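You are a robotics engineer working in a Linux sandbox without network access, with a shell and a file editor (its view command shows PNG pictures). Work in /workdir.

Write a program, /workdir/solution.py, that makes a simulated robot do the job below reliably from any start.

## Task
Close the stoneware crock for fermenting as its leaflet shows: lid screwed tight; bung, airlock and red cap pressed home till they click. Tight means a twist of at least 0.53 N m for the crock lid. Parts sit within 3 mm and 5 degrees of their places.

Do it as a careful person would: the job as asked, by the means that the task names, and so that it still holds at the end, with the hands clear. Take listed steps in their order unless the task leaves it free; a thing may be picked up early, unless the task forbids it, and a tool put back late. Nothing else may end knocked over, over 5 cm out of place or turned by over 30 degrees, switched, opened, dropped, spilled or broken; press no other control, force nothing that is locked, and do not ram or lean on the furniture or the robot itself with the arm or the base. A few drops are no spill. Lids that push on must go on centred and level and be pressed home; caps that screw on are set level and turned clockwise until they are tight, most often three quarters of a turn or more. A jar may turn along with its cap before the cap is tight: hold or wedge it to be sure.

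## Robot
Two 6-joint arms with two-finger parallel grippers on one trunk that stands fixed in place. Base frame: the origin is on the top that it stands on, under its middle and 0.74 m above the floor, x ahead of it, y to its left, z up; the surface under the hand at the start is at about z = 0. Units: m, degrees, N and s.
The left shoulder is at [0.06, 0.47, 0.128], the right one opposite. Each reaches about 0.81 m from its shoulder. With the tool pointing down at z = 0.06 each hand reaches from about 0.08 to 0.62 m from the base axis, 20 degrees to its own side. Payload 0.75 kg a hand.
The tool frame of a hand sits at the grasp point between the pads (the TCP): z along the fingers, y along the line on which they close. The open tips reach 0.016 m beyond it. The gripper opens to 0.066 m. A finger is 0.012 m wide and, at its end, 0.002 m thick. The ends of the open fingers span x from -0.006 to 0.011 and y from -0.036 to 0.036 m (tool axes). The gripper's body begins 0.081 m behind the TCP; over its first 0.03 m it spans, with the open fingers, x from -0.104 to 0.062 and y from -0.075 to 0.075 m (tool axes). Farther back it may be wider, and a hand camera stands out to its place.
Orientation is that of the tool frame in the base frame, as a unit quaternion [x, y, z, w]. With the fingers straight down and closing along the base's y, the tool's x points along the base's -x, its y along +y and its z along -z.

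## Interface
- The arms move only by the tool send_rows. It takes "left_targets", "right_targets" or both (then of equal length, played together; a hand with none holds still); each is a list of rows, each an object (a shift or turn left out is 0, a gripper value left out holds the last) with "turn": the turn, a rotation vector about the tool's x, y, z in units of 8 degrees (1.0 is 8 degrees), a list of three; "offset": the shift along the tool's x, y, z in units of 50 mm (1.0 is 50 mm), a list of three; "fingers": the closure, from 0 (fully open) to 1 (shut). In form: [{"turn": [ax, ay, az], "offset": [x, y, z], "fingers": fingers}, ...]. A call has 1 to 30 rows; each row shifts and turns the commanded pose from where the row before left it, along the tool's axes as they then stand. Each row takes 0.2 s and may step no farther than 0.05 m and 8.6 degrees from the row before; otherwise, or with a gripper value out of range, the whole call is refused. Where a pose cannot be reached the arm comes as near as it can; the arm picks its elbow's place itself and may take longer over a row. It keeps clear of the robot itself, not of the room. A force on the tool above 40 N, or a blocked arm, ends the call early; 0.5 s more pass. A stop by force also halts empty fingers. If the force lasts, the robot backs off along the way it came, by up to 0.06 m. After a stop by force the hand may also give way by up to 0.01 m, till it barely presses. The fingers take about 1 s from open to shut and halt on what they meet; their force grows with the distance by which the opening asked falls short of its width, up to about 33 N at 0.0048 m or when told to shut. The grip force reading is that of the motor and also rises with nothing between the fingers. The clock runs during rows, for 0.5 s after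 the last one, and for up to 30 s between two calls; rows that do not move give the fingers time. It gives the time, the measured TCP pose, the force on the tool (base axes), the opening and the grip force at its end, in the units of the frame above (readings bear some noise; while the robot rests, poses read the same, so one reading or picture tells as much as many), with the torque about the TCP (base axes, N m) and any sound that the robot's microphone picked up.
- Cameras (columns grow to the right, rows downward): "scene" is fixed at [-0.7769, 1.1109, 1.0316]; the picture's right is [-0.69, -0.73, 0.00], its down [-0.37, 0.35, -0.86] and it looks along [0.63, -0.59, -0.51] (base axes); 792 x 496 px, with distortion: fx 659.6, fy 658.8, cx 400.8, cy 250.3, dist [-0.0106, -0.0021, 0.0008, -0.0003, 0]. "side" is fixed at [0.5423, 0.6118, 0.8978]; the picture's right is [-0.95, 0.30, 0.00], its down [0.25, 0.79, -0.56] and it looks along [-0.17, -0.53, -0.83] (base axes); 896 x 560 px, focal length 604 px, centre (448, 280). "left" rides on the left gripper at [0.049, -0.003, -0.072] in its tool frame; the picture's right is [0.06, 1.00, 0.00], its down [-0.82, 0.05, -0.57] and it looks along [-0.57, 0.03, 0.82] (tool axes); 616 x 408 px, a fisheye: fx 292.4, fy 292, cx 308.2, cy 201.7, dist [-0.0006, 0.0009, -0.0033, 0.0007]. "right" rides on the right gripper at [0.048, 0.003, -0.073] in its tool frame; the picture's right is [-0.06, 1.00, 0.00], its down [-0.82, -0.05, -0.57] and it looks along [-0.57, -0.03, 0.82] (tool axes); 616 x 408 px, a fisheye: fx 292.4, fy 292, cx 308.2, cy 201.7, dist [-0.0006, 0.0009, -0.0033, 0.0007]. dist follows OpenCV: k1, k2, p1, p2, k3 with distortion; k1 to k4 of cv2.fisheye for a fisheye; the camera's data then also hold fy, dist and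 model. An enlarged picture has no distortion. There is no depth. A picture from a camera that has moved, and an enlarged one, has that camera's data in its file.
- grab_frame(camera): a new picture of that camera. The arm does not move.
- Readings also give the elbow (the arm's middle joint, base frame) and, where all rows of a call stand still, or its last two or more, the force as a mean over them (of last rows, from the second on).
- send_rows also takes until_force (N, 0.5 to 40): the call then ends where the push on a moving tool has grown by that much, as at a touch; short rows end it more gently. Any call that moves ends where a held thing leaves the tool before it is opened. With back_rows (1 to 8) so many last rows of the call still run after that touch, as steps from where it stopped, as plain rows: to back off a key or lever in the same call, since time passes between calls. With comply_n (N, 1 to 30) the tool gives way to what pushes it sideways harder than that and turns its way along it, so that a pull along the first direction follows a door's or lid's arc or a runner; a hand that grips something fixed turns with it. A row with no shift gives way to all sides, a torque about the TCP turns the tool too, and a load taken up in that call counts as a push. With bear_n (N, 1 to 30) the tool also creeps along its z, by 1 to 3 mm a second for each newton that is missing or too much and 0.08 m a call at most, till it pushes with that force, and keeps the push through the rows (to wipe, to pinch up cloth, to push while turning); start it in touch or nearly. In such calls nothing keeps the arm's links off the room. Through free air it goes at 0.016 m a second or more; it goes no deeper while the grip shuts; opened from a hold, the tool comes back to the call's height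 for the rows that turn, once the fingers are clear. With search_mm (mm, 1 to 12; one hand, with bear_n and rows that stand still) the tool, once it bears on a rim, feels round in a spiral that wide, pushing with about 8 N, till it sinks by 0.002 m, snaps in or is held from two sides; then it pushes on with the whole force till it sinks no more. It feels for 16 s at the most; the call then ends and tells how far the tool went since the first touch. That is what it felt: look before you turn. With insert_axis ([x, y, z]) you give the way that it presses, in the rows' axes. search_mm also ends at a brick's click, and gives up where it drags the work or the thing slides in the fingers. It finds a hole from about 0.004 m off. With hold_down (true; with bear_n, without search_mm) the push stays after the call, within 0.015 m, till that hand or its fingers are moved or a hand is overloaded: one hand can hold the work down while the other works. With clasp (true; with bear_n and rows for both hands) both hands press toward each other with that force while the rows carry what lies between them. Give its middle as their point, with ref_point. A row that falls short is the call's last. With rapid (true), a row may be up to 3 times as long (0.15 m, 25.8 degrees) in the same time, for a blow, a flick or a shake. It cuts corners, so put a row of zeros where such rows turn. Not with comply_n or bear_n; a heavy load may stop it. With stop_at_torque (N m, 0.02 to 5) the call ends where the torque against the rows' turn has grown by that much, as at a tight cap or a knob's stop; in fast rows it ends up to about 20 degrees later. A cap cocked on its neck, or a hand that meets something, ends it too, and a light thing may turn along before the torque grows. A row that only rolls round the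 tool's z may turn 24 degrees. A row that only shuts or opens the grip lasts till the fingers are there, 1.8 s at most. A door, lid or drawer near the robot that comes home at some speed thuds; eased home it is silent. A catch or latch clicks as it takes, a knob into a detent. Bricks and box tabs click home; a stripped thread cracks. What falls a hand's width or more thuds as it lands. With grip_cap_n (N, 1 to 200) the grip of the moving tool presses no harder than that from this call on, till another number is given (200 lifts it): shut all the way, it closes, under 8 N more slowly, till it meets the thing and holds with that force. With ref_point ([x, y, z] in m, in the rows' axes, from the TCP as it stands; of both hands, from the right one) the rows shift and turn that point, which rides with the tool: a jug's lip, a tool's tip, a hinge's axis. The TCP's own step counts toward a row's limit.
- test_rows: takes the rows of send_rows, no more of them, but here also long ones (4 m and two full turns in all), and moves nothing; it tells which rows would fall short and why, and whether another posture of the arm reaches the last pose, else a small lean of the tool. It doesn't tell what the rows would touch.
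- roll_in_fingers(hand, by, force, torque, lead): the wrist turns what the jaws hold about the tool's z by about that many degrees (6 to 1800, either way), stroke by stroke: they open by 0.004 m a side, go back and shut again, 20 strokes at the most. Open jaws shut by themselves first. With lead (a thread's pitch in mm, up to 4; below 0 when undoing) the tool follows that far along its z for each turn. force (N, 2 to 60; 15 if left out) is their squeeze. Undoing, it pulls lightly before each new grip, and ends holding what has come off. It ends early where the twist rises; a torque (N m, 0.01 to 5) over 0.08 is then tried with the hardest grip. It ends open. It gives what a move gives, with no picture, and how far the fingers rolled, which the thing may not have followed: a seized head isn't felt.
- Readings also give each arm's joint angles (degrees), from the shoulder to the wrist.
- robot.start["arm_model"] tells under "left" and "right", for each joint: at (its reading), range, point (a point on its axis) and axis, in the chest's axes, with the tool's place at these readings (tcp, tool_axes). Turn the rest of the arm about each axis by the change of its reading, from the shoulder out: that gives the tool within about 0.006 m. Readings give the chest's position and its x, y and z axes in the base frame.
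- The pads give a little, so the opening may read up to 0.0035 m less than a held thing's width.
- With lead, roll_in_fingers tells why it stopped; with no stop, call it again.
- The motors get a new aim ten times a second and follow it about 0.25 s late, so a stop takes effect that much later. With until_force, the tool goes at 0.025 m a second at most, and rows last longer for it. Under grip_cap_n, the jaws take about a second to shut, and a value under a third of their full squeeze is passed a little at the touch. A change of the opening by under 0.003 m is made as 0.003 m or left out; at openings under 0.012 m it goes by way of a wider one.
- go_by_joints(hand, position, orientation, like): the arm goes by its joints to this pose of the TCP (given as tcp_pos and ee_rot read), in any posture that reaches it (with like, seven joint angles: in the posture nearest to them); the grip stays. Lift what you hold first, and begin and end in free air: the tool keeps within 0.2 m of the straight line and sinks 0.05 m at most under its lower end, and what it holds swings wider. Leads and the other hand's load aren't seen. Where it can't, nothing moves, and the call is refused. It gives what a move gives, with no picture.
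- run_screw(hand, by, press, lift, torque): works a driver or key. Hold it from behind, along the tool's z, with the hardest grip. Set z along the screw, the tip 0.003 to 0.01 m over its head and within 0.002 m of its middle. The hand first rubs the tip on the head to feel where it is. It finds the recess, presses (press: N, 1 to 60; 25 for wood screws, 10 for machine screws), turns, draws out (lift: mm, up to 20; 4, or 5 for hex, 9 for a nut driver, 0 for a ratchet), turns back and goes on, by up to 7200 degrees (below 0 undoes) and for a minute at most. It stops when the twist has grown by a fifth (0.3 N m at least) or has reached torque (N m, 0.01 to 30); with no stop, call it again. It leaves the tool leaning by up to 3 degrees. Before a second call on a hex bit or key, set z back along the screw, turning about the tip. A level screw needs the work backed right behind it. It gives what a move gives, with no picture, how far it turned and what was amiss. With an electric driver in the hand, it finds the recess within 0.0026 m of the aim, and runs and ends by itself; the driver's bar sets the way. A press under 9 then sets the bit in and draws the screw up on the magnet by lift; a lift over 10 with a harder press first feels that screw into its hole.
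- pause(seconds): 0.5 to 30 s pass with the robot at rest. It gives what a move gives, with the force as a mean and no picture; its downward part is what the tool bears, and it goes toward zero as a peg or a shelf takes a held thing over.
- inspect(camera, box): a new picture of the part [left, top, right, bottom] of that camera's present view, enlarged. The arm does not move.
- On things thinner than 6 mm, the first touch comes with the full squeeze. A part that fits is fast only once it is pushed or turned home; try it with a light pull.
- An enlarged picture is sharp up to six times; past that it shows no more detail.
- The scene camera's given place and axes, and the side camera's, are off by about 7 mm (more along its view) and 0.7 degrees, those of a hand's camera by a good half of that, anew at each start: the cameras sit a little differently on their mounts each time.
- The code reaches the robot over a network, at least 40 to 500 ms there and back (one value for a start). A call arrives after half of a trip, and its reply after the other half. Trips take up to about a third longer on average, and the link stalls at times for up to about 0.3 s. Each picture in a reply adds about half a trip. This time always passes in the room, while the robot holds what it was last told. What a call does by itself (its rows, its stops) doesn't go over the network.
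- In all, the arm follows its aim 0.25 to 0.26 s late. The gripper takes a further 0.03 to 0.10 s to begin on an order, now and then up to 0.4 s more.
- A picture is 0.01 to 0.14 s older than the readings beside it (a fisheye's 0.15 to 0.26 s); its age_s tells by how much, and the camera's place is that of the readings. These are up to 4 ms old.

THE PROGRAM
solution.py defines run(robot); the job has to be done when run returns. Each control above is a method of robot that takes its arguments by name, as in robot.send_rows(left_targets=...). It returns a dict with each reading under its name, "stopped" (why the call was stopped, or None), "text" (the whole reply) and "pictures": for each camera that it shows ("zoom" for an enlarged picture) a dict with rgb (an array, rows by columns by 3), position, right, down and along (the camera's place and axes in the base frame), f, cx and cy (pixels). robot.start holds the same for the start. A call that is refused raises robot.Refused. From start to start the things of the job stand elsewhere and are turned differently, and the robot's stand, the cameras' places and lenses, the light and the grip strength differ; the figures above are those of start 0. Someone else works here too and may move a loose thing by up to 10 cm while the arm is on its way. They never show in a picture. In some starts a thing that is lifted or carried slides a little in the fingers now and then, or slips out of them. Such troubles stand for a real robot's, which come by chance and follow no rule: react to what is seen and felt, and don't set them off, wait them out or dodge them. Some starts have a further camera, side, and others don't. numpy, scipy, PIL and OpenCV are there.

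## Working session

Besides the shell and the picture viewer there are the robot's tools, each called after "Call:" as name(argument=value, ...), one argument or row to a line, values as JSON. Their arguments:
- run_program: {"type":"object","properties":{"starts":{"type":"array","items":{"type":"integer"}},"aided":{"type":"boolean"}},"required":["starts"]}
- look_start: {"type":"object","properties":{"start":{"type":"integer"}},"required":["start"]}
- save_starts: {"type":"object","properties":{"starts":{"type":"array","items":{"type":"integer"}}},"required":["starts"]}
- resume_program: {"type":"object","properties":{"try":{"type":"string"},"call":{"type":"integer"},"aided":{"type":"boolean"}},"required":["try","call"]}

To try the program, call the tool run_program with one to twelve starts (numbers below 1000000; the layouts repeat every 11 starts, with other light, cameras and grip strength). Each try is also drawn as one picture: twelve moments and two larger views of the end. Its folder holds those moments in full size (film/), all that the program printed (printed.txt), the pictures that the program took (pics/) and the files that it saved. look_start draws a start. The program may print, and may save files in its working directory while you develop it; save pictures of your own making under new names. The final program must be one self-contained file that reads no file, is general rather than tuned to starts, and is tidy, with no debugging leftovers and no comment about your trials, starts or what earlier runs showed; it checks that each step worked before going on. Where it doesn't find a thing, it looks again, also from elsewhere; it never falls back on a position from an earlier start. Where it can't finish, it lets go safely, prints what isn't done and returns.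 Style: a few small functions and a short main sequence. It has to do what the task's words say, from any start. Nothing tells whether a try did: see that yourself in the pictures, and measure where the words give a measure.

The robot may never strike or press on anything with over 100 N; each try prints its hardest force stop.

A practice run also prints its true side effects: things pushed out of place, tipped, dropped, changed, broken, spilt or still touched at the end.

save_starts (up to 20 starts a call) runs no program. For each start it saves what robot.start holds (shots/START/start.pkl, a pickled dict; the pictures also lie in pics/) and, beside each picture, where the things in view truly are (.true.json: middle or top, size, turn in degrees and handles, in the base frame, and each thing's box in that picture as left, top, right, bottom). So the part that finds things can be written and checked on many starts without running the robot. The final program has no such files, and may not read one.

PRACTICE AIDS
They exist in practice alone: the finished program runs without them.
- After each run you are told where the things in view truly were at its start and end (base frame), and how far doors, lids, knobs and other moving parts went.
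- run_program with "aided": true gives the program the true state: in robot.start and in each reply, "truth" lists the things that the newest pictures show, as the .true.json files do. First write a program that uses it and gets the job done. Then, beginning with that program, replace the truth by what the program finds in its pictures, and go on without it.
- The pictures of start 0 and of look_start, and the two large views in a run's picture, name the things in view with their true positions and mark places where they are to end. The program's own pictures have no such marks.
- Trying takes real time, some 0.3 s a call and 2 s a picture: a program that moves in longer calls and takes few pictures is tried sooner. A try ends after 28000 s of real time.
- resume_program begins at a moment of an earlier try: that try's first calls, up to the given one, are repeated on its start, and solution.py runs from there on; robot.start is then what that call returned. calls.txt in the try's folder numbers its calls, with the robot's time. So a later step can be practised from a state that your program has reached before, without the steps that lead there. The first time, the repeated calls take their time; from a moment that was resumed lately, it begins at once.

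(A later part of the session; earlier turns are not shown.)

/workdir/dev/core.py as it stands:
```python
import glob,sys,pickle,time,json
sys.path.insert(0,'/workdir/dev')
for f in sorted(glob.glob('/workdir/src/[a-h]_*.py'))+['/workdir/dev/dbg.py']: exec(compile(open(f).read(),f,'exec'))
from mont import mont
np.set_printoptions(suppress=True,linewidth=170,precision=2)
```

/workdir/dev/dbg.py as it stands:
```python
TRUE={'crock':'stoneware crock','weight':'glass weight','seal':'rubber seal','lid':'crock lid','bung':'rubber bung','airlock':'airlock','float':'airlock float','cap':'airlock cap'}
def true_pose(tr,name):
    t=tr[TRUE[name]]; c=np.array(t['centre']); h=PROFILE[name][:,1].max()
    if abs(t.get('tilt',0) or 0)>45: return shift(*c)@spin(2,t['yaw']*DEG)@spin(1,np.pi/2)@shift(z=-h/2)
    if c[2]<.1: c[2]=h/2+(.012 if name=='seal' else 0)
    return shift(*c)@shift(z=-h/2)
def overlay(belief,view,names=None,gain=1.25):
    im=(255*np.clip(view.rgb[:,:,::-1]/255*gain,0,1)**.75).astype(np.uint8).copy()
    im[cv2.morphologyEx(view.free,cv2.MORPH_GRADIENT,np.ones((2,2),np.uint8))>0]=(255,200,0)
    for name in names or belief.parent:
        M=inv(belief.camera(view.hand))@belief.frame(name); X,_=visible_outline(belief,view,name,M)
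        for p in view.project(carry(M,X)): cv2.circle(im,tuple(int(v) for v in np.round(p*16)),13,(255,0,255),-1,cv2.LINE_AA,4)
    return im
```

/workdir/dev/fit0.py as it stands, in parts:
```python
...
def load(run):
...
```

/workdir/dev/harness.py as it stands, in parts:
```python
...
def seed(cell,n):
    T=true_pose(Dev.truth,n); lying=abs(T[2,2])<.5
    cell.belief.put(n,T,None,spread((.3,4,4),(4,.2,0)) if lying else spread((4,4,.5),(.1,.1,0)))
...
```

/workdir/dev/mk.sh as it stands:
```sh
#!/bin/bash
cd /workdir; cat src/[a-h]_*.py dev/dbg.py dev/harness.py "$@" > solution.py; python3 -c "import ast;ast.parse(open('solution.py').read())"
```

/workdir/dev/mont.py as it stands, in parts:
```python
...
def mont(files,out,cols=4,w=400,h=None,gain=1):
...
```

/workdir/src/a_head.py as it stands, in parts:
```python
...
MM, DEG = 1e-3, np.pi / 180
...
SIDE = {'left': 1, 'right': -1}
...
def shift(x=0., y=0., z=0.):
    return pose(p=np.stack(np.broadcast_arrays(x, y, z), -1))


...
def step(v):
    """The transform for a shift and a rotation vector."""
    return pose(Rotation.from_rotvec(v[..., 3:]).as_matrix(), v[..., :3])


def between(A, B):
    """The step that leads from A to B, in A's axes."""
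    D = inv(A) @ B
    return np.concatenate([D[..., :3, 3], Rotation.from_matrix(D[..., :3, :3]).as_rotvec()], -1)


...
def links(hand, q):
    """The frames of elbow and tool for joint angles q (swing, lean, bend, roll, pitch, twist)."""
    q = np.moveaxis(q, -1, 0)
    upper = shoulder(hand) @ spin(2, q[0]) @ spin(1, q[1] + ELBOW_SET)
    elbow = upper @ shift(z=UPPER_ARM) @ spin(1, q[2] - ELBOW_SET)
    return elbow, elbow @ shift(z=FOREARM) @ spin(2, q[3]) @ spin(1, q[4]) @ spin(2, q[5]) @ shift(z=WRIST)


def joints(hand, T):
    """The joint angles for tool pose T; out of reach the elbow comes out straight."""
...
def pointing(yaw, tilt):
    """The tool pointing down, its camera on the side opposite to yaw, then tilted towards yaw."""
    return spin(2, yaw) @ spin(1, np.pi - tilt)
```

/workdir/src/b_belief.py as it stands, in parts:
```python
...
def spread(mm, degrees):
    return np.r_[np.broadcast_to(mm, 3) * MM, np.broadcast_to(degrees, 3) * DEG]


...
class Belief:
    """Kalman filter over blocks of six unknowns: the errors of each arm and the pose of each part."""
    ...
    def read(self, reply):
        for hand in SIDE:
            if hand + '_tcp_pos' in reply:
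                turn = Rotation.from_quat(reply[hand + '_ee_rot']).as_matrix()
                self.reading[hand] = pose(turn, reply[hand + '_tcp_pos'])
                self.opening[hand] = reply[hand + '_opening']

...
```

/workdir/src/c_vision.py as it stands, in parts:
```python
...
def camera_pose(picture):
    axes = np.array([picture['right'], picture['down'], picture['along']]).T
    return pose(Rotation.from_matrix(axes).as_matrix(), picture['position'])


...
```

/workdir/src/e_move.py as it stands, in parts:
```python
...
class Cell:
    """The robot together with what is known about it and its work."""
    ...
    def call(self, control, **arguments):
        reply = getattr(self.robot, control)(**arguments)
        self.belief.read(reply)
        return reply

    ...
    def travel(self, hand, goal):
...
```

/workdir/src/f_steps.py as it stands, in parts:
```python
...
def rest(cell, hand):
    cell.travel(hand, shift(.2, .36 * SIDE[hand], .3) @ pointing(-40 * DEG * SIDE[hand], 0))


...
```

```bash
cd /workdir/runs/008_start1; head -n 150 printed.txt | cut -c1-150 | grep -v "^\[.*h [0-9]* err.*xx"
```

```text
mount True
mount True
  [4] look left ()  crock:0.83/144 weight:0.83/60 seal:0.89/141 lid:0.82/72 float:0.94/26 cap:0.99/20
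  [6] look left ()  crock:0.79/163 weight:0.63/58 seal:0.90/162
  [9] look left ()  crock:0.85/69 weight:0.72/67 seal:0.90/135 airlock:0.70/54
  [12] look right ()  crock:0.73/152 seal:0.75/40 lid:0.62/65 airlock:0.51/64
  [14] look right ()  crock:0.76/139 lid:0.67/99 cap:0.97/34
  [16] look right ()  crock:0.76/34 lid:0.72/91 cap:0.93/37
[17] survey:
    crock belief[ 0.1  0.  80.7] tilt[0.1 0. ] true[272.  29.  81.] tilt 0 yaw 16.0
    weight belief[-27.9 159.2  16.8] tilt[-0. -0.] true[-28. 160.  17.] tilt 0 yaw -93.0
    seal belief[109.5 177.7  15.1] tilt[-0.  0.] true[110. 178.  15.] tilt 0 yaw -103.0
    lid belief[ 282.7 -226.3   22.3] tilt[-0.  0.] true[ 285. -226.   22.] tilt 0 yaw -55.0
    bung belief[ 118.  -387.7   12.9] tilt[-0.  0.] true[ 119. -388.   13.] tilt 0 yaw 110.0
    airlock belief[-149.5 -243.2   17.3] tilt[ 49.1 -29.6] true[-150. -243.   17.] tilt 91 yaw -32.0
    float belief[-140.4  170.9   15.2] tilt[-0.  0.] true[-141.  171.   15.] tilt 0 yaw -128.0
    cap belief[ -42.4 -342.4    6.2] tilt[-0. -0.] true[ -42. -343.    6.] tilt 0 yaw -22.0
===== weight left 7.016709298534876e-15 1.1229344724372334
  [20] look left ()  crock!:0.50/95 weight:0.78/120 seal:0.95/124 lid:0.75/28
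  [27] look left ('weight',)  weight:0.87/282
[36] at False:
    weight belief[-27.8 159.4  16.9] tilt[ 0. -0.] true[-29. 160.  17.] tilt 0 yaw -94.0
    left F[ 0.  -2.3 -4.6] M[-12. -15.  -4.] op42.0 g0.0 tip[243.5 191.   18.2] q[-56.4   8.4 119.7  -0.1  52.5 -26.3]
[37] shut:
    weight belief[-27.8 159.4  16.9] tilt[ 0. -0.] true[-28. 161.  17.] tilt 0 yaw -94.0
    left F[ 2.  -2.1 -0.1] M[-18.  -4.   5.] op21.0 g32.8 tip[243.9 191.1  18.5] q[-56.3   8.4 119.7  -0.1  52.6 -26.2]
[38] lifted:
    weight belief[-25.7 163.3  62.5] tilt[ 0.2 -0.7] true[-26. 165.  63.] tilt 1 yaw -93.0
    left F[-0.1 -0.7 -7.4] M[-17.  -3.   1.] op21.0 g33.2 tip[246.  195.   64.1] q[-55.8   3.5 115.9   0.3  62.  -26.3]
  [39] look left ()  crock:0.63/29 weight:0.90/105 seal:0.95/50
  [40] look left ('weight',)  weight:0.90/217 seal:0.95/44
[40] seen:
    weight belief[-26.2 165.1  62.9] tilt[-0.1 -0.9] true[-26. 165.  63.] tilt 1 yaw -93.0
    left F[-0.1 -0.7 -7.4] M[-17.  -3.   1.] op21.0 g33.2 tip[245.9 195.2  64.1] q[-55.8   3.5 115.9   0.3  62.  -26.3]
  [44] look left ()  crock:0.61/102 weight:0.84/104 seal:0.90/85 lid:0.79/22 airlock:0.59/57
  [46] look right ()  crock:0.55/117 weight:0.69/63 lid!:0.42/55
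  [47] look right ('weight',)  crock:0.53/188 weight:0.70/266
[47] over:
    weight belief[  1.6  -0.4 208.4] tilt[-0.   0.7] true[  1.  -1. 208.] tilt 1 yaw -124.0
    left F[-2.3  4.2 -2.8] M[-13.   2.  -1.] op21.0 g33.4 tip[274.1  30.1 209.6] q[-64.   29.2  49.   -0.1 101.8  -3.7]
[53] h 40 err [ 1.5 -1.7  5.7]:
    weight belief[  1.6  -1.5 182.2] tilt[-0.2  0.5] true[  1.  -2. 182.] tilt 1 yaw -124.0
    left F[  8.2 -14.2   3.3] M[13. 19. -1.] op21.0 g32.6 tip[274.1  29.  183.3] q[-64.1  28.4  55.4   0.1  96.3  -4.1]
[54] h 30 err [-0.4  0.4  0.7]:
    weight belief[ -0.3   0.4 167.2] tilt[-0.2  0.2] true[ -1.   0. 167.] tilt 0 yaw -124.0
    left F[  6.7 -12.2   1.7] M[15.  9. -1.] op21.0 g33.3 tip[272.3  30.9 168.3] q[-64.3  27.7  59.3   0.2  93.3  -4.1]
[55] h 20 err [-1.4  0.4 -0.9]:
    weight belief[ -1.2   0.4 155.6] tilt[-0.1  0.1] true[ -2.   0. 155.] tilt 0 yaw -124.0
    left F[  6.4 -13.2   0.3] M[13.  7. -3.] op21.0 g33.1 tip[271.4  30.9 156.7] q[-64.3  27.6  61.7   0.2  91.2  -4.2]
[56] h 15 err [-2.8 -0.   4. ]:
    weight belief[ -2.5   0.  155.5] tilt[0.2 0.2] true[ -3.   0. 155.] tilt 0 yaw -124.0
    left F[ 1.9 -4.8 -1.9] M[26.  3.  0.] op21.0 g33.1 tip[270.1  30.5 156.6] q[-64.4  27.6  61.7  -0.1  91.2  -4. ]
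[57] h 10 err [-0.7 -1.9  4.2]:
    weight belief[ -0.6  -1.7 150.7] tilt[-0.1  0.8] true[ -1.  -2. 150.] tilt 1 yaw -124.0
    left F[ 4.3 -9.3  1.5] M[14. 11. -1.] op21.0 g33.1 tip[272.   28.8 151.9] q[-64.3  27.6  62.7  -0.1  89.6  -4.1]
[58] h 5 err [-0.7  0.2  1.6]:
    weight belief[ -0.5   0.3 143.1] tilt[-0.1  0.3] true[ -1.   0. 143.] tilt 0 yaw -124.0
    left F[ 2.9 -6.9  1.9] M[10. 13.  1.] op21.0 g33.0 tip[272.1  30.8 144.2] q[-64.3  27.6  64.1   0.1  88.6  -4. ]
[59] h 0 err [0.  0.8 2.8]:
    weight belief[  0.1   0.9 139.3] tilt[-0.3  0.2] true[  0.   0. 139.] tilt 0 yaw -124.0
    left F[ 4.3 -6.6  7.9] M[16. 34. -6.] op21.0 g32.8 tip[272.7  31.4 140.5] q[-64.2  27.6  64.9   0.3  87.8  -4.3]
[60] h -5 err [0.  0.6 7.6]:
    weight belief[  0.1   0.7 139.1] tilt[-0.3  0.4] true[  0.   0. 139.] tilt 0 yaw -124.0
    left F[ 2.6 -5.  14.2] M[41. 18. -1.] op21.0 g33.6 tip[272.7  31.2 140.3] q[-64.2  27.4  65.2   0.3  87.5  -4.3]
[61] h -10 err [ 0.   0.3 12.5]:
    weight belief[  0.1   0.6 139. ] tilt[-0.5  1. ] true[  0.   0. 139.] tilt 0 yaw -124.0
    left F[ 1.1  0.3 22.1] M[52.  3. -3.] op21.0 g32.9 tip[272.6  31.1 140.2] q[-64.2  26.9  66.    0.1  86.6  -4.2]
[62] open:
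    weight belief[  2.2   0.9 137.7] tilt[-0.5  1.2] true[  0.   0. 139.] tilt 0 yaw -124.0
    left F[ 2.3  0.9 20.5] M[30. 26. -9.] op29.4 g0.0 tip[274.7  31.4 138.9] q[-63.9  27.   66.2   0.1  86.2  -3.9]
  [64] look left ()  crock:0.81/105 weight:0.96/110 seal:0.92/99 lid:0.81/42 airlock:0.76/41
  [65] look right ('weight',)  crock:0.52/227 weight:0.82/36
[65] left:
    weight belief[  0.1   0.7 140. ] tilt[-0.3  1.6] true[  0.   0. 139.] tilt 0 yaw -124.0
    crock belief[ 0.1  0.  80.7] tilt[0.1 0. ] true[272.  29.  81.] tilt 0 yaw 16.0
===== seal left 7.016709298534876e-15 1.1743656242344978
  [70] look left ()  seal:0.92/258
  [74] look left ('seal',)  seal:0.82/404
[83] at False:
    seal belief[109.2 177.4  15. ] tilt[-0.  0.] true[111. 179.  15.] tilt 0 yaw -103.0
    left F[-1.5  1.8 -0.9] M[11. 17.  0.] op29.8 g0.2 tip[406.4 249.6  13.3] q[-32.4  20.6 102.   -0.1  57.5  -2.8]
[84] shut:
    seal belief[109.2 177.4  15. ] tilt[-0.  0.] true[111. 178.  15.] tilt 0 yaw -103.0
    left F[-1.   1.9  0.2] M[10. 11. -7.] op8.2 g32.8 tip[406.6 249.1  13.6] q[-32.4  20.6 101.9  -0.2  57.6  -2.4]
[85] lifted:
    seal belief[110.2 179.5  55.8] tilt[ 0.3 -0.5] true[112. 180.  56.] tilt 1 yaw -103.0
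    left F[-1.1 -0.1 -5.2] M[-14. -12.   5.] op8.2 g33.5 tip[407.4 251.3  54.6] q[-32.2  17.2  98.5   0.1  65.1  -2.6]
  [86] look left ()  seal:0.86/279
  [87] look left ('seal',)  seal:0.88/201
[87] seen:
    seal belief[111.3 179.2  55.5] tilt[ 0.4 -0.1] true[112. 180.  57.] tilt 1 yaw -103.0
    left F[-1.1 -0.1 -5.2] M[-14. -12.   5.] op8.2 g33.5 tip[407.4 251.3  54.6] q[-32.2  17.2  98.5   0.1  65.1  -2.6]
  [90] look left ()  crock:0.81/89 weight:0.90/51 seal:0.75/272 lid:0.80/47 airlock:0.68/35
  [92] look right ()  crock:0.61/94 seal:0.84/203
  [93] look right ('seal',)  crock:0.59/228 weight:0.64/31 seal:0.65/563
[93] over:
    seal belief[ -0.7  -2.4 199.2] tilt[-0.5 -0. ] true[ -1.  -2. 199.] tilt 1 yaw -118.0
    left F[-0.9  2.   0.6] M[-5. -2.  0.] op6.9 g33.4 tip[308.6  59.2 198.9] q[-58.9  26.2  56.    0.2  97.9  -9. ]
  [99] look right ('seal',)  crock:0.67/218 seal:0.66/556
[100] h 16 err [ 2.1 -1.5  4.1]:
    seal belief[  2.4  -1.4 179.8] tilt[-0.   0.4] true[  2.  -1. 179.] tilt 0 yaw -118.0
    left F[  7.4 -12.5   3.6] M[18.  6.  1.] op6.9 g32.8 tip[311.6  60.3 179. ] q[-58.2  25.7  60.6  -0.5  93.6  -8.4]
[101] h 13 err [-1.  -1.5  0.2]:
    seal belief[ -0.7  -1.4 172.9] tilt[-0.2  0.1] true[ -1.  -1. 172.] tilt 1 yaw -118.0
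    left F[  8.9 -11.3   4. ] M[12. 14.  2.] op6.9 g33.8 tip[308.7  60.1 172.3] q[-58.6  25.4  62.3  -0.2  92.3  -8.6]
[102] h 10 err [-2.3 -0.2 -0.2]:
    seal belief[ -2.   -0.1 169.6] tilt[-0.1  0.1] true[ -2.   0. 169.] tilt 1 yaw -118.0
    left F[  7.5 -12.3   3.4] M[22.  4.  4.] op6.9 g33.3 tip[307.7  61.1 168.9] q[-58.6  25.2  63.4  -0.3  91.6  -8. ]
[103] h 8 err [-1.4  0.2  1.8]:
    seal belief[ -1.1   0.3 169.5] tilt[0.1 0.1] true[ -1.   1. 169.] tilt 1 yaw -118.0
    left F[ 1.9 -2.4 -1.8] M[-11. -15.  -4.] op6.9 g32.9 tip[308.5  61.6 168.8] q[-58.4  25.2  63.4  -0.4  91.7  -8. ]
[104] h 6 err [-1.  -0.3  4. ]:
    seal belief[ -0.7  -0.2 169.8] tilt[0.2 0.3] true[  0.   0. 169.] tilt 0 yaw -118.0
    left F[ 4.1 -6.7  3.5] M[22.  5. -4.] op6.9 g33.1 tip[308.8  61.1 168.8] q[-58.3  25.2  63.3  -0.6  91.6  -8.1]
[105] h 4 err [-0.5 -0.6 -1.7]:
    seal belief[ -0.2  -0.5 162. ] tilt[0.1 0.2] true[  0.   0. 162.] tilt 0 yaw -118.0
    left F[ 5.9 -8.2  3.1] M[14. 15.  0.] op6.9 g33.1 tip[309.   61.2 161.1] q[-58.4  25.3  64.7  -0.5  90.2  -8.6]
[106] h 3 err [-1.1  1.1 -0.7]:
    seal belief[ -0.8   1.2 162.1] tilt[ 0.2 -0.1] true[  0.   1. 162.] tilt 1 yaw -117.0
    left F[-3.3  1.9 -5.8] M[-14. -13.   4.] op6.9 g33.1 tip[308.4  62.9 161.4] q[-58.3  25.1  64.9  -0.5  90.4  -8.6]
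[107] open:
    seal belief[  2.5   3.8 161.9] tilt[-0.  -0.4] true[  0.   1. 162.] tilt 1 yaw -117.0
    left F[ 1.9 -0.4 -1.7] M[ 2. -1.  0.] op16.8 g0.1 tip[311.6  65.6 161.5] q[-58.   25.1  65.   -0.1  90.5  -8.4]
  [109] look left ()  crock:0.55/86 weight:0.80/68 seal:0.84/241 lid:0.78/81 airlock:0.58/63
  [110] look right ('seal',)  crock:0.59/166 weight:0.68/32 seal:0.58/511
[110] left:
    seal belief[ -0.   2. 161.] tilt[0.1 0.3] true[  0.   1. 161.] tilt 0 yaw -117.0
    crock belief[ 0.2  0.1 80.7] tilt[0.1 0.1] true[272.  29.  81.] tilt 0 yaw 16.0
===== lid right 20.00000000000001 1.0129227033932429
  [116] look right ()  lid:0.73/180
  [126] look right ('lid',)  lid:0.73/284
[135] at False:
    lid belief[ 283.3 -225.2   21.9] tilt[-0.  0.] true[ 286. -226.   22.] tilt 0 yaw -55.0
    right F[12.   7.5  6.2] M[-16.   4.   7.] op59.8 g0.0 tip[ 556.3 -196.5   23.3] q[28.7 34.7 78.1  0.7 47.1 -2. ]
[136] shut:
    lid belief[ 283.3 -225.2   21.9] tilt[-0.  0.] true[ 286. -229.   22.] tilt 0 yaw -56.0
    right F[10.   4.9  5.7] M[-5.  0.  2.] op40.1 g32.4 tip[ 556.6 -199.1   23.5] q[28.4 34.6 78.3  0.7 47.2 -2. ]
[137] lifted:
    lid belief[ 278.4 -227.7   49.8] tilt[2.7 1.2] true[ 281. -231.   50.] tilt 2 yaw -56.0
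    right F[-1.6  0.  -6.5] M[ 16. -17.  -3.] op40.1 g32.6 tip[ 551.7 -201.6   51.3] q[28.4 33.3 74.2  0.7 55.5 -1.5]
  [138] look right ()  lid:0.65/189
  [139] look right ('lid',)  lid:0.66/260
[139] seen:
    lid belief[ 279.4 -229.9   49.2] tilt[1.7 1. ] true[ 281. -231.   51.] tilt 2 yaw -56.0
    right F[-1.6  0.  -6.5] M[ 16. -17.  -3.] op40.1 g32.6 tip[ 551.8 -201.6   51.3] q[28.4 33.3 74.2  0.7 55.6 -1.5]
  [141] look right ()  lid:0.71/177
  [144] look left ()  crock:0.68/68 seal:0.73/116 lid:0.77/130 airlock:0.59/56 cap:0.90/21
  [145] look left ('lid',)  crock:0.56/134 weight:0.56/27 seal:0.59/294 lid:0.83/359 cap:0.87/22
[145] over:
    lid belief[  0.1   0.3 219.5] tilt[-2.2  0.6] true[  0.  -1. 219.] tilt 2 yaw -16.0
```

```bash
cd /workdir/dev; cat > t3.py <<'E'
from core import *
from mont import scatter as sc
log=pickle.load(open('../runs/008_start1/log.pkl','rb')); B=Belief(log[0][2])
C={h:B.reading[h].copy() for h in SIDE}; D={h:[] for h in SIDE}
def jac(h,q):
    T=links(h,q)[1]; J=between(T,links(h,q+1e-6*np.eye(6))[1]).T/1e-6
    return np.r_[T[:3,:3]@J[:3],T[:3,:3]@J[3:]]
for name,kw,r in log[1:]:
    B.read(r)
    for h in SIDE:
        if h+'_targets' in kw:
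            for row in kw[h+'_targets']: C[h]=C[h]@step(np.r_[np.array(row.get('offset',[0,0,0]))*.05,np.array(row.get('turn',[0,0,0]))*8*DEG])
            q=joints(h,B.reading[h]); c=joints(h,C[h]); tau=jac(h,q).T@np.r_[r[h+'_wrist_force'],r[h+'_torque']]
            D[h].append((r['n'],q/DEG,c/DEG,tau))
np.set_printoptions(precision=2,linewidth=200)
for h,a,b in (('left',28,36),('left',94,106),('right',127,135)):
    prev=None
    for n,q,c,tau in D[h]:
        if a<=n<=b: print(n,'dq',q-prev[0],'dc',c-prev[1],'lag',c-q,'tau',tau)
        prev=q,c
ims=[]
for j in range(6):
    ims.append(sc([(np.array([(c-q)[j] for n,q,c,t in D[h]]),np.array([t[j] for n,q,c,t in D[h]])) for h in SIDE],f'j{j}'))
mont(ims,'../pics/m.png',3,300,220)
E
python3 t3.py
```

```text
28 dq [-0.14  1.87  0.58  0.14 -3.29 -0.15] dc [-0.11  2.05  1.7  -0.17 -3.89  0.44] lag [-0.01  0.99  0.66 -0.32 -0.75  0.64] tau [ 0.27 -1.27 -1.16  0.15  0.01  0.05]
29 dq [ 0.06  1.09  2.35 -0.05 -3.17  0.89] dc [ 0.06  1.42  1.81 -0.28 -2.51  0.59] lag [-0.    1.32  0.13 -0.55 -0.08  0.35] tau [-0.25 -1.06 -1.22 -0.1  -0.12  0.02]
30 dq [ 0.03  0.3   0.05 -0.06  0.06 -0.15] dc [ 0.22  0.38 -0.59 -0.03  0.67 -0.44] lag [ 0.18  1.4  -0.51 -0.52  0.53  0.06] tau [ 0.04 -0.68  1.19  0.13  0.87  0.07]
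31 dq [-0.01  0.71 -0.97 -0.02  1.39 -0.53] dc [ 0.21  0.09 -0.66  0.04  0.61 -0.29] lag [ 0.41  0.78 -0.2  -0.46 -0.25  0.3 ] tau [-0.48 -0.07  2.54 -0.08  1.47  0.07]
32 dq [ 0.48 -0.01  0.01 -0.39 -0.67  0.38] dc [ 0.21 -0.64  0.31 -0.   -0.76  0.27] lag [ 0.13  0.16  0.1  -0.07 -0.34  0.19] tau [ 0.06 -0.01  0.66  0.05  0.59 -0.  ]
33 dq [-0.06 -0.01  0.    0.44 -0.44  0.16] dc [-0.28 -0.64  0.27  0.39 -0.08 -0.1 ] lag [-0.08 -0.47  0.37 -0.12  0.02 -0.08] tau [ 0.08 -1.69 -3.09 -0.22 -1.04  0.  ]
34 dq [-0.31 -0.31  0.41  0.2   0.01 -0.54] dc [-0.22 -0.62  0.26 -0.02  0.37 -0.29] lag [ 0.01 -0.78  0.21 -0.35  0.38  0.18] tau [ 0.63 -0.26 -2.81  0.13 -1.71 -0.05]
35 dq [-0.12 -0.16  0.04 -0.17  0.29 -0.03] dc [ 0.1  -0.3  -0.13 -0.21  0.34  0.24] lag [ 0.24 -0.93  0.04 -0.39  0.44  0.45] tau [-0.23  0.04 -2.1  -0.12 -1.49  0.03]
36 dq [ 0.16 -0.12  0.04 -0.13  0.43  0.33] dc [ 0.22 -0.14 -0.15 -0.06  0.04  0.29] lag [ 0.3  -0.95 -0.15 -0.31  0.05  0.4 ] tau [-0.46  1.16  0.16 -0.12 -0.58  0.05]
94 dq [ 0.35  0.1   4.36 -0.38 -3.47  0.98] dc [ 0.31 -0.75  5.08 -0.51 -3.99  0.79] lag [ 0.16 -0.25  0.71 -0.33 -0.45  0.11] tau [-0.01 -0.72 -1.74 -0.03 -1.07 -0.03]
95 dq [ 0.27  0.    0.41 -0.21 -0.26  0.08] dc [ 0.27 -0.62  0.51 -0.26 -0.47 -0.38] lag [ 0.15 -0.87  0.8  -0.38 -0.66 -0.35] tau [ 0.02 -0.93 -2.01 -0.05 -1.18  0.03]
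96 dq [ 0.13 -0.02  0.56 -0.06 -0.45 -0.5 ] dc [ 0.01 -0.63  0.07 -0.06 -0.21 -0.47] lag [ 0.04 -1.47  0.31 -0.37 -0.41 -0.32] tau [ 0.06 -0.85 -3.35 -0.04 -2.4   0.01]
97 dq [ 0.02 -0.48  0.06 -0.12 -0.06 -0.26] dc [-0.09 -0.6  -0.51 -0.    0.25  0.01] lag [-0.07 -1.59 -0.27 -0.25 -0.1  -0.06] tau [ 0.11  1.31  0.2   0.14 -0.57 -0.02]
98 dq [-0.03 -0.14 -0.47  0.08  0.27  0.19] dc [-0.16 -0.14 -0.53  0.13  0.29  0.27] lag [-0.2  -1.58 -0.33 -0.2  -0.08  0.02] tau [ 0.44  1.8   1.45  0.32  0.2  -0.07]
100 dq [ 0.03 -0.01  0.06 -0.11 -0.51  0.05] dc [-0.17 -0.25  1.18 -0.01 -0.99  0.18] lag [-0.4  -1.82  0.79 -0.09 -0.56  0.15] tau [-0.16 -0.51 -3.45 -0.17 -2.7  -0.03]
101 dq [-0.44 -0.28  1.72  0.29 -1.28 -0.15] dc [-0.23 -0.28  1.75  0.12 -1.07  0.15] lag [-0.19 -1.82  0.82 -0.27 -0.35  0.44] tau [ 0.8  -0.81 -3.66  0.12 -2.67 -0.03]
102 dq [-0.02 -0.24  1.04 -0.05 -0.68  0.56] dc [ 0.25  0.01  0.66 -0.18 -0.38  0.27] lag [ 0.08 -1.57  0.44 -0.4  -0.06  0.16] tau [ 0.01 -0.54 -3.52 -0.08 -2.65 -0.06]
103 dq [ 0.18  0.03 -0.02 -0.15  0.04  0.02] dc [ 0.28  0.24  0.03 -0.14 -0.1  -0.3 ] lag [ 0.18 -1.36  0.49 -0.39 -0.2  -0.16] tau [ 0.13  0.86 -0.22  0.14 -0.79  0.05]
104 dq [ 0.09  0.03 -0.05 -0.19 -0.09 -0.06] dc [ 0.08  0.18  0.45  0.01 -0.53 -0.3 ] lag [ 0.16 -1.2   1.   -0.18 -0.64 -0.39] tau [-0.06 -0.97 -2.31 -0.05 -1.34  0.02]
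105 dq [-0.02  0.02  1.44  0.09 -1.42 -0.5 ] dc [-0.04  0.14  0.89  0.21 -0.83 -0.22] lag [ 0.14 -1.08  0.45 -0.07 -0.05 -0.11] tau [ 0.33 -0.74 -2.7  -0.04 -1.8  -0.02]
106 dq [ 0.02 -0.13  0.17  0.08  0.28  0.01] dc [ 0.05  0.15 -0.39  0.11  0.41  0.25] lag [ 0.17 -0.81 -0.1  -0.03  0.09  0.13] tau [-0.81  2.36  2.19 -0.2   0.45 -0.02]
127 dq [-0.07  0.5   1.37  0.18 -3.09 -0.08] dc [ 0.14  1.31  1.75  0.04 -2.9   0.01] lag [ 0.21  0.27  0.39 -0.59 -0.3   0.09] tau [-0.29 -2.16 -1.9  -0.09 -0.53 -0.01]
128 dq [ 0.14  1.43  1.37  0.18 -1.27 -0.2 ] dc [ 0.2   1.55  1.1  -0.09 -1.27  0.04] lag [ 0.27  0.4   0.13 -0.86 -0.31  0.33] tau [-0.41 -1.95 -1.72 -0.02 -0.5   0.05]
129 dq [ 0.18  0.02 -0.01 -0.68 -0.03  0.54] dc [ 0.03  0.24 -0.47 -0.31  0.09  0.25] lag [ 0.12  0.61 -0.33 -0.49 -0.18  0.04] tau [-0.38 -0.52  1.95 -0.03  1.47  0.03]
130 dq [-0.02  0.05 -0.08  0.15  0.01 -0.1 ] dc [-0.15  0.21 -0.45  0.35  0.12 -0.26] lag [-0.    0.77 -0.71 -0.3  -0.07 -0.11] tau [ 0.15 -0.4   2.65 -0.05  2.06 -0.01]
131 dq [ 0.    0.49 -0.84  0.07  0.11 -0.03] dc [-0.13  0.17 -0.38  0.2   0.12 -0.16] lag [-0.13  0.45 -0.26 -0.17 -0.06 -0.24] tau [ 0.48  0.32  3.1   0.01  2.04 -0.05]
132 dq [ 0.01  0.02 -0.01 -0.   -0.01  0.01] dc [-0.12 -0.33  0.45  0.14  0.02 -0.14] lag [-0.26  0.11  0.2  -0.03 -0.03 -0.38] tau [ 0.7  -2.01 -1.15  0.12 -0.09 -0.05]
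133 dq [-0.06  0.05 -0.08  0.2   0.12 -0.17] dc [-0.13 -0.34  0.45  0.14  0.03 -0.15] lag [-0.33 -0.27  0.73 -0.09 -0.12 -0.37] tau [ 0.55 -2.88 -2.36  0.13 -0.88  0.01]
134 dq [-0.02 -0.01  0.04  0.05 -0.01 -0.27] dc [-0.07 -0.38  0.52 -0.05 -0.08  0.01] lag [-0.38 -0.65  1.21 -0.2  -0.18 -0.09] tau [ 0.54 -4.22 -5.53  0.15 -2.61 -0.02]
135 dq [-0.1  -0.44  0.77  0.05 -0.33 -0.14] dc [-0.05 -0.37  0.48 -0.11 -0.06  0.28] lag [-0.34 -0.58  0.92 -0.36  0.08  0.33] tau [ 0.6  -4.67 -6.26  0.1  -2.95 -0.1 ]
```

View /workdir/pics/m.png

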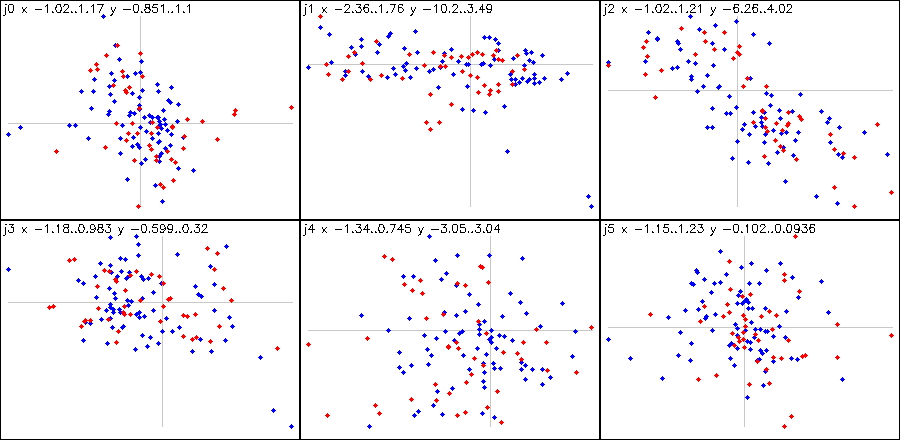

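```bash
cd /workdir; cat > dev/e5.py <<'E'

def run(robot):
    cell=Cell(robot); B=cell.belief
    for n in ('crock',): seed(cell,n)
    for h in SIDE: rest(cell,h)
    for h in SIDE: cell.travel(h,shift(.42,.2*SIDE[h],.24)@pointing(-37*DEG*SIDE[h],20*DEG))
    q0={h:joints(h,B.reading[h]) for h in SIDE}; out=[]; cur=np.zeros(6)
    sg=np.array([1,1,-1,1,1,1.])
    def go(path,tag):
        nonlocal cur
        path=np.array([cur,*path]); kw={}
        for h in SIDE:
            T=links(h,q0[h]+path*DEG)[1]; kw[h+'_targets']=[{'offset': list(v[:3] / .05), 'turn': list(v[3:] / (8 * DEG))} for v in between(T[:-1], T[1:])]
        r=cell.call('send_rows',**kw); cur=path[-1]
        out.append((tag,cur,{h:((joints(h,B.reading[h])-q0[h])/DEG,r[h+'_wrist_force'],r[h+'_torque']) for h in SIDE}))
    for a in np.r_[np.arange(1,13),np.arange(11,-13,-1),np.arange(-11,13)]*.2: go([a*sg],'ramp')
    for a in [0,.3,.6,.9,.6,.3,0,-.3,0]:
        k=np.arange(12); go(list(a*sg+((-1)**(k))[:,None]*np.linspace(1.8,0,12)[:,None]*sg)+[a*sg],'dither')
    for a in [.3,.6,.9,.6,.3,0,-.3,0]:
        k=np.arange(16); go(list(a*sg+((-1)**(k//2))[:,None]*np.linspace(1.2,0,16)[:,None]*sg)+[a*sg],'dither2')
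    pickle.dump(out,open('ramp.pkl','wb'))
E
dev/mk.sh dev/e5.py
```

```text
(no output)
```

Call:
run_program(
  starts=[1,6],
  aided=true,
)

```text
start 1: the program ran to its end; ended at 129 s after 82 calls; force stops 0; side effects: none; picture: runs/009_start1/film.png
truly, at the start (base frame, m): stoneware crock middle [0.272, 0.029, 0.081], turned 16.0 degrees; glass weight middle [0.244, 0.189, 0.017], turned -93.0 degrees; rubber seal middle [0.382, 0.207, 0.015], turned -103.0 degrees; airlock float middle [0.131, 0.2, 0.015], turned -128.0 degrees; crock lid middle [0.557, -0.197, 0.022], turned -55.0 degrees; rubber bung middle [0.391, -0.359, 0.013], turned 110.0 degrees; airlock middle [0.122, -0.214, 0.017], turned -32.0 degrees; airlock cap middle [0.23, -0.314, 0.006], turned -22.0 degrees; airlock holder middle [0.25, -0.18, 0.013], turned -90.0 degrees; seal rest middle [0.382, 0.207, 0.006], turned -103.0 degrees; fermenting crock leaflet middle [0.579, 0.286, 0.133], turned -92.0 degrees; light switch rocker middle [0.684, 0.15, 0.453], turned to 7.0 degrees (shut -7.0, open 7.0)
truly, at the end (base frame, m): stoneware crock middle [0.272, 0.029, 0.081], turned 16.0 degrees; glass weight middle [0.244, 0.189, 0.017], turned -93.0 degrees; rubber seal middle [0.382, 0.207, 0.015], turned -103.0 degrees; airlock float middle [0.131, 0.2, 0.015], turned -128.0 degrees; crock lid middle [0.557, -0.197, 0.022], turned -55.0 degrees; rubber bung middle [0.391, -0.359, 0.013], turned 110.0 degrees; airlock middle [0.122, -0.214, 0.017], turned -32.0 degrees; airlock cap middle [0.23, -0.314, 0.006], turned -22.0 degrees; fermenting crock leaflet middle [0.579, 0.286, 0.133], turned -92.0 degrees; seal rest middle [0.382, 0.207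, 0.006], turned -103.0 degrees; airlock holder middle [0.25, -0.18, 0.013], turned -90.0 degrees; light switch rocker middle [0.684, 0.15, 0.453], turned to 7.0 degrees (shut -7.0, open 7.0)
truly, parts that move: light switch rocker turns from -7 (shut) to 7 (open) degrees: 7 at the start, 7 to 7 on the way, 7 at the end

start 6: the program ran to its end; ended at 150 s after 81 calls; force stops 0; side effects: none; picture: runs/009_start6/film.png
truly, at the start (base frame, m): stoneware crock middle [0.451, -0.081, 0.081], turned -120.0 degrees; glass weight middle [0.277, 0.1, 0.017], turned -175.0 degrees; rubber seal middle [0.342, 0.248, 0.015], turned -104.0 degrees; airlock float middle [0.154, -0.016, 0.015], turned -147.0 degrees; crock lid middle [0.507, -0.308, 0.022], turned -9.0 degrees; rubber bung middle [0.254, -0.035, 0.013], turned -173.0 degrees; airlock middle [0.273, -0.088, 0.017], turned 142.0 degrees; airlock cap middle [0.362, -0.297, 0.006], turned 63.0 degrees; airlock holder middle [0.25, -0.18, 0.013], turned -90.0 degrees; seal rest middle [0.342, 0.248, 0.006], turned -104.0 degrees; fermenting crock leaflet middle [0.571, 0.275, 0.133], turned -90.0 degrees; light switch rocker middle [0.683, 0.15, 0.453], turned to 7.0 degrees (shut -7.0, open 7.0)
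truly, at the end (base frame, m): stoneware crock middle [0.451, -0.081, 0.081], turned -120.0 degrees; glass weight middle [0.277, 0.1, 0.017], turned -175.0 degrees; rubber seal middle [0.342, 0.248, 0.015], turned -104.0 degrees; airlock float middle [0.154, -0.016, 0.015], turned -147.0 degrees; crock lid middle [0.507, -0.308, 0.022], turned -9.0 degrees; rubber bung middle [0.254, -0.035, 0.013], turned -173.0 degrees; airlock middle [0.273, -0.088, 0.017], turned 142.0 degrees; airlock cap middle [0.362, -0.297, 0.006], turned 63.0 degrees; fermenting crock leaflet middle [0.571, 0.275, 0.133], turned -90.0 degrees; seal rest middle [0.342, 0.248, 0.006], turned -104.0 degrees; airlock holder middle [0.25, -0.18, 0.013], turned -90.0 degrees; light switch rocker middle [0.683, 0.15, 0.453], turned to 7.0 degrees (shut -7.0, open 7.0)
truly, parts that move: light switch rocker turns from -7 (shut) to 7 (open) degrees: 7 at the start, 7 to 7 on the way, 7 at the end
```

```bash
cd /workdir/dev; cat > t4.py <<'E'
from core import *
from mont import scatter as sc
O=[pickle.load(open(f'../runs/009_start{s}/ramp.pkl','rb')) for s in (1,6)]
ims=[]
for tag in ('ramp','dither','dither2'):
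  for j in range(6):
    ims.append(sc([(np.array([c[j] for t,c,d in o if t==tag]),np.array([d[h][0][j]-(c[j] if tag!='ramp' else 0) for t,c,d in o if t==tag])) for o in O for h in SIDE],f'j{j}',line=True,w=260,h=220))
mont(ims,'../pics/m.png',6,260,220)
for t,c,d in O[0][8:26]: print(c[0].round(1),*d['left'])
E
python3 t4.py
```

```text
1.8 [ 1.86  1.51 -0.97  1.49  1.06  1.43] [-7.3, 4.5, -4.9] [-0.19, -0.14, -0.02]
2.0 [ 2.    1.61 -0.98  1.56  1.01  1.56] [-5.4, 3.3, -2.0] [0.01, 0.1, 0.02]
2.2 [ 2.26  1.74 -0.96  1.67  1.02  1.8 ] [-6.2, 5.0, -4.0] [-0.13, -0.12, -0.01]
2.4 [ 2.41  1.85 -1.1   2.17  1.21  1.99] [-5.5, 1.8, -3.3] [-0.13, -0.12, 0.03]
2.2 [ 2.44  1.75 -0.96  1.97  1.    2.04] [-5.4, 3.8, -3.6] [-0.06, -0.16, -0.02]
2.0 [ 2.43  1.78 -1.02  1.97  1.02  2.04] [-5.9, 3.7, -3.7] [-0.08, -0.12, -0.02]
1.8 [ 2.28  1.84 -1.15  1.79  1.03  1.91] [1.1, 0.4, 1.4] [0.16, 0.12, 0.01]
1.6 [ 2.01  1.84 -1.13  1.71  0.85  1.54] [5.1, -2.5, 3.6] [0.13, 0.14, -0.02]
1.4 [ 1.77  1.75 -0.73  1.45  0.45  1.33] [4.1, -2.7, 1.9] [0.15, 0.06, -0.02]
1.2 [ 1.52  1.82 -0.81  1.4   0.53  0.98] [1.7, -0.8, 0.7] [0.01, -0.1, -0.04]
1.0 [ 1.46  1.79 -0.66  1.02  0.17  0.86] [6.7, -3.8, 4.7] [0.14, 0.14, 0.0]
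0.8 [ 1.28  1.75 -0.3   0.72 -0.24  0.84] [8.0, -4.6, 4.1] [0.15, 0.14, -0.03]
0.6 [ 0.97  1.72 -0.3   0.71 -0.25  0.53] [5.1, -3.0, 1.8] [0.01, 0.05, -0.01]
0.4 [ 0.93  1.75 -0.33  0.33 -0.14  0.43] [5.9, -3.7, 2.0] [0.13, 0.09, -0.02]
0.2 [ 0.7   1.69  0.1   0.01 -0.75  0.14] [7.8, -5.8, 2.9] [0.15, 0.09, -0.02]
0.0 [ 0.48  1.65  0.18  0.07 -0.68 -0.24] [4.2, -2.1, -1.5] [-0.13, -0.13, -0.02]
-0.2 [ 0.07  1.44  0.43  0.05 -1.03 -0.61] [7.8, -6.5, 3.8] [0.11, 0.15, -0.02]
-0.4 [ 0.01  1.41  0.36 -0.31 -0.92 -0.6 ] [7.3, -5.7, 2.4] [0.1, 0.05, -0.05]
```

View /workdir/pics/m.png

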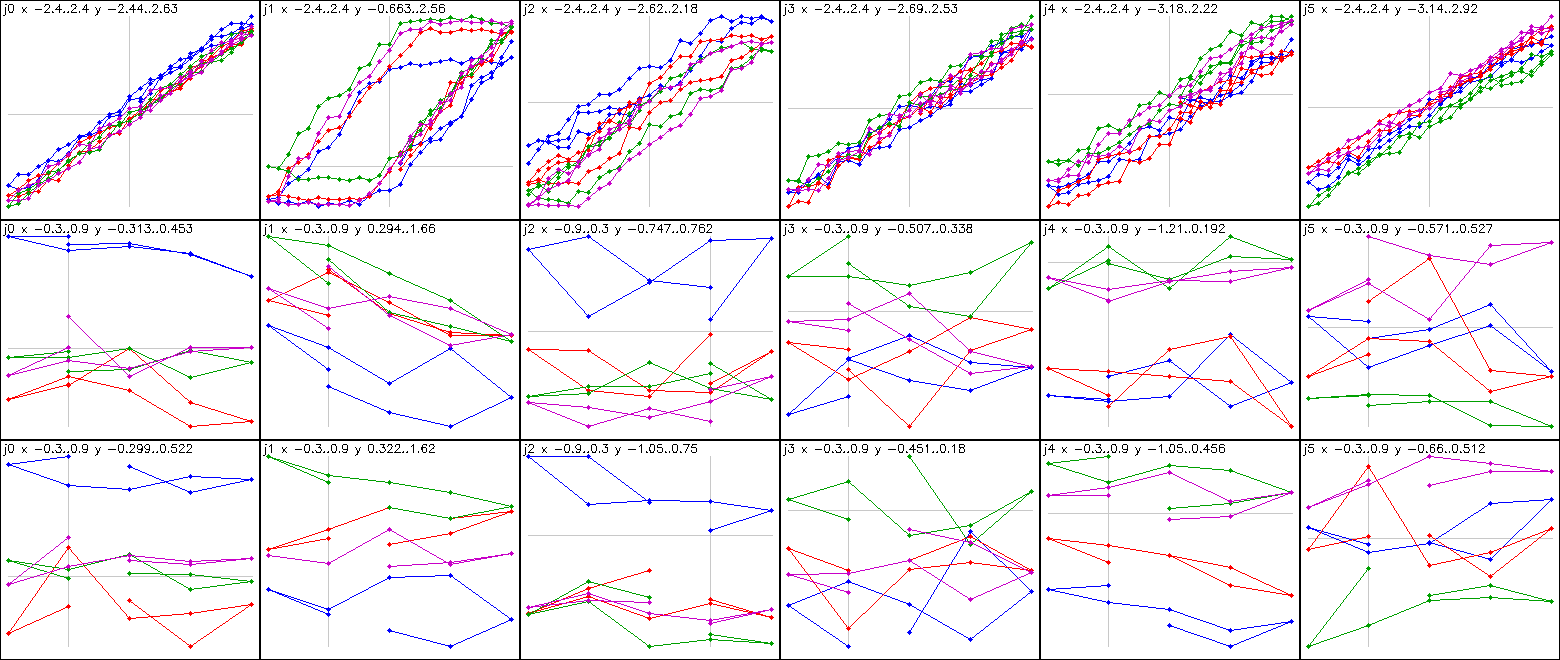

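```bash
cd /workdir/dev; cat > t5.py <<'E'
from core import *
np.set_printoptions(precision=3)
log=pickle.load(open('../runs/008_start1/log.pkl','rb')); B=Belief(log[0][2])
D={h:[] for h in SIDE}; E={h:[] for h in SIDE}; last=dict(log[0][2])
for name,kw,r in log[1:]:
    B.read(r); last.update(r)
    if name in('grab_frame','inspect'):
        h=kw['camera']; P=list(r['pictures'].values())[0]
        if len(D[h])<2: print(name,[k for k in r],P.get('age_s'))
        T=camera_pose(P)@inv(B.mount[h]); a=np.array(last[h+'_joint angles'])[[0,1,3,4,5,6]]*[-SIDE[h],1,1,-SIDE[h],1,-SIDE[h]]
        D[h].append(between(B.reading[h],T)/spread(1,1)); E[h].append(np.r_[joints(h,T)/DEG-a,joints(h,B.reading[h])/DEG-a])
for h in SIDE: print(np.mean(D[h],0),np.std(D[h],0)); print(np.mean(E[h],0),'\n',np.std(E[h],0))
for s in (1,6):
  log=pickle.load(open(f'../runs/009_start{s}/log.pkl','rb'))
  O=pickle.load(open(f'../runs/009_start{s}/ramp.pkl','rb'))
E
python3 t5.py; grep -c . ../runs/009_start1/calls.txt; python3 - <<'E'
import pickle
log=pickle.load(open('/workdir/runs/008_start1/log.pkl','rb'))
print(log[61][2]['text'][:1500]); print(log[64][2]['text'][:600])
E
```

```text
grab_frame ['stopped', 'text', 'taken', 'truth', 'pictures', 'n', 'belief'] 0.226
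grab_frame ['stopped', 'text', 'taken', 'truth', 'pictures', 'n', 'belief'] 0.239
grab_frame ['stopped', 'text', 'taken', 'truth', 'pictures', 'n', 'belief'] 0.177
grab_frame ['stopped', 'text', 'taken', 'truth', 'pictures', 'n', 'belief'] 0.186
[ 0.506  0.704  0.177 -0.002  0.039  0.009] [0.482 0.329 0.531 0.094 0.069 0.038]
[ 0.131 -0.132  0.22  -0.056 -0.099  0.141  0.005 -0.089  0.112 -0.001 -0.065 -0.042] 
 [0.098 0.079 0.147 0.174 0.106 0.17  0.025 0.042 0.054 0.1   0.069 0.108]
[-0.558 -0.363  0.348  0.107  0.007  0.002] [0.225 0.19  0.373 0.071 0.051 0.07 ]
[ 0.009  0.026 -0.041 -0.144 -0.06   0.155  0.002 -0.112  0.127  0.014 -0.091  0.043] 
 [0.048 0.065 0.066 0.115 0.048 0.074 0.048 0.037 0.077 0.088 0.08  0.105]
82
t: 95.4
left_tcp_pos: [0.2729, 0.0359, 0.1582]
left_ee_rot: [0.495, 0.868, -0.028, -0.027]
left_wrist_force: [1.1, 0.3, 22.1]
left_torque: [0.52, 0.03, -0.03]
left_opening: 0.021
left_grasp_force: 32.9
left_joint angles: [62.1, 26.4, 0.0, 66.1, 4.3, 88.4, 2.5]
left_elbow: [0.1469, 0.3051, 0.3701]
right_tcp_pos: [0.2155, -0.0914, 0.2786]
right_ee_rot: [-0.444, 0.798, 0.195, 0.358]
right_wrist_force: [-1.3, -1.3, 1.3]
right_torque: [-0.12, 0.1, -0.03]
right_opening: 0.0659
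right_grasp_force: 0.0
right_joint angles: [73.3, -17.8, 0.0, 111.6, -17.9, 40.7, 23.8]
right_elbow: [0.0499, -0.504, 0.4317]
left joints allow a turn about the tool's z of: [170.0, -170.0]
chest position: [-0.0, 0.0, 0.128]
chest axes: [[1.0, 0.0, 0.0002], [0.0, 1.0, 0.0], [-0.0002, 0.0, 1.0]]
takenTraceback (most recent call last):
  File "/workdir/dev/t5.py", line 14, in <module>
    log=pickle.load(open(f'../runs/009_start{s}/log.pkl','rb'))
                    ~~~~^^^^^^^^^^^^^^^^^^^^^^^^^^^^^^^^^^^^^^
FileNotFoundError: [Errno 2] No such file or directory: '../runs/009_start1/log.pkl'
```

```bash
cd /workdir/dev; cat > t5.py <<'E'
from core import *
np.set_printoptions(precision=3)
for h in SIDE:
    Ms=[];E=[]
    for s in range(20):
        st=pickle.load(open(f'../shots/{s}/start.pkl','rb')); B=Belief(st); Ms.append(B.mount[h])
        a=np.array(st[h+'_joint angles'])[[0,1,3,4,5,6]]*[-SIDE[h],1,1,-SIDE[h],1,-SIDE[h]]*DEG
        E.append(np.r_[between(links(h,a)[1],B.reading[h])/spread(1,1),between(links(h,a)[1]@Ms[0],camera_pose(st['pictures'][h]))/spread(1,1)])
    print(h,np.std(between(Ms[0],np.array(Ms))/spread(1,1),0),'\n',np.mean(E,0),'\n',np.std(E,0))
log=pickle.load(open('../runs/008_start1/log.pkl','rb'))
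for i in list(range(28,37))+[37,38]: print(log[i][2]['right_tcp_pos'],log[i][2]['right_ee_rot'],log[i][2]['right_joint angles'])
for i in (39,40,86,87,138,139): print(list(log[i][2]['pictures'].values())[0]['position'],list(log[i][2]['pictures'].values())[0]['along'])
E
python3 t5.py
```

```text
left [0.751 0.807 0.479 0.07  0.066 0.056] 
 [ 0.138  0.367 -0.111  0.031 -0.021 -0.057  1.088  0.922 -0.227 -0.111  0.034 -0.152] 
 [0.203 0.194 0.275 0.046 0.049 0.053 0.792 0.784 0.593 0.06  0.084 0.062]
right [0.252 0.441 0.443 0.045 0.058 0.06 ] 
 [ 0.102 -0.256 -0.063 -0.03  -0.033  0.021 -0.166 -0.261 -0.289 -0.107  0.009 -0.127] 
 [0.225 0.219 0.275 0.052 0.064 0.066 0.284 0.435 0.51  0.07  0.063 0.058]
[0.1976, -0.367, 0.3012] [-0.334, 0.943, 0.011, -0.012] [34.9, -32.6, 0.0, 105.6, 1.7, 108.1, -3.6]
[0.1976, -0.367, 0.3012] [-0.334, 0.943, 0.011, -0.012] [34.9, -32.6, 0.0, 105.6, 1.7, 108.1, -3.6]
[0.1975, -0.367, 0.3012] [-0.334, 0.943, 0.011, -0.012] [34.9, -32.6, 0.0, 105.6, 1.7, 108.1, -3.6]
[0.1975, -0.367, 0.3012] [-0.334, 0.943, 0.011, -0.012] [34.9, -32.6, 0.0, 105.6, 1.7, 108.1, -3.6]
[0.1974, -0.3671, 0.3012] [-0.334, 0.943, 0.011, -0.012] [34.9, -32.6, 0.0, 105.6, 1.7, 108.1, -3.6]
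[0.1974, -0.3671, 0.3012] [-0.334, 0.943, 0.011, -0.012] [34.9, -32.6, 0.0, 105.6, 1.7, 108.1, -3.6]
[0.1973, -0.3671, 0.3012] [-0.334, 0.943, 0.011, -0.012] [34.9, -32.6, 0.0, 105.6, 1.7, 108.1, -3.6]
[0.1973, -0.3671, 0.3012] [-0.334, 0.943, 0.011, -0.012] [34.9, -32.7, 0.0, 105.6, 1.7, 108.1, -3.6]
[0.1973, -0.367, 0.3011] [-0.334, 0.943, 0.011, -0.012] [34.9, -32.7, 0.0, 105.6, 1.7, 108.1, -3.6]
[0.1973, -0.3671, 0.3011] [-0.334, 0.943, 0.011, -0.012] [34.9, -32.7, 0.0, 105.6, 1.8, 108.1, -3.6]
[0.1972, -0.3671, 0.3011] [-0.334, 0.943, 0.011, -0.012] [34.9, -32.7, 0.0, 105.6, 1.8, 108.1, -3.6]
[0.209 0.218 0.158] [ 0.457 -0.234 -0.858]
[0.209 0.218 0.158] [ 0.457 -0.234 -0.858]
[0.37  0.277 0.148] [ 0.468 -0.271 -0.842]
[0.37  0.277 0.149] [ 0.468 -0.271 -0.842]
[ 0.495 -0.238  0.125] [ 0.687  0.35  -0.636]
[ 0.495 -0.238  0.125] [ 0.688  0.35  -0.636]
```

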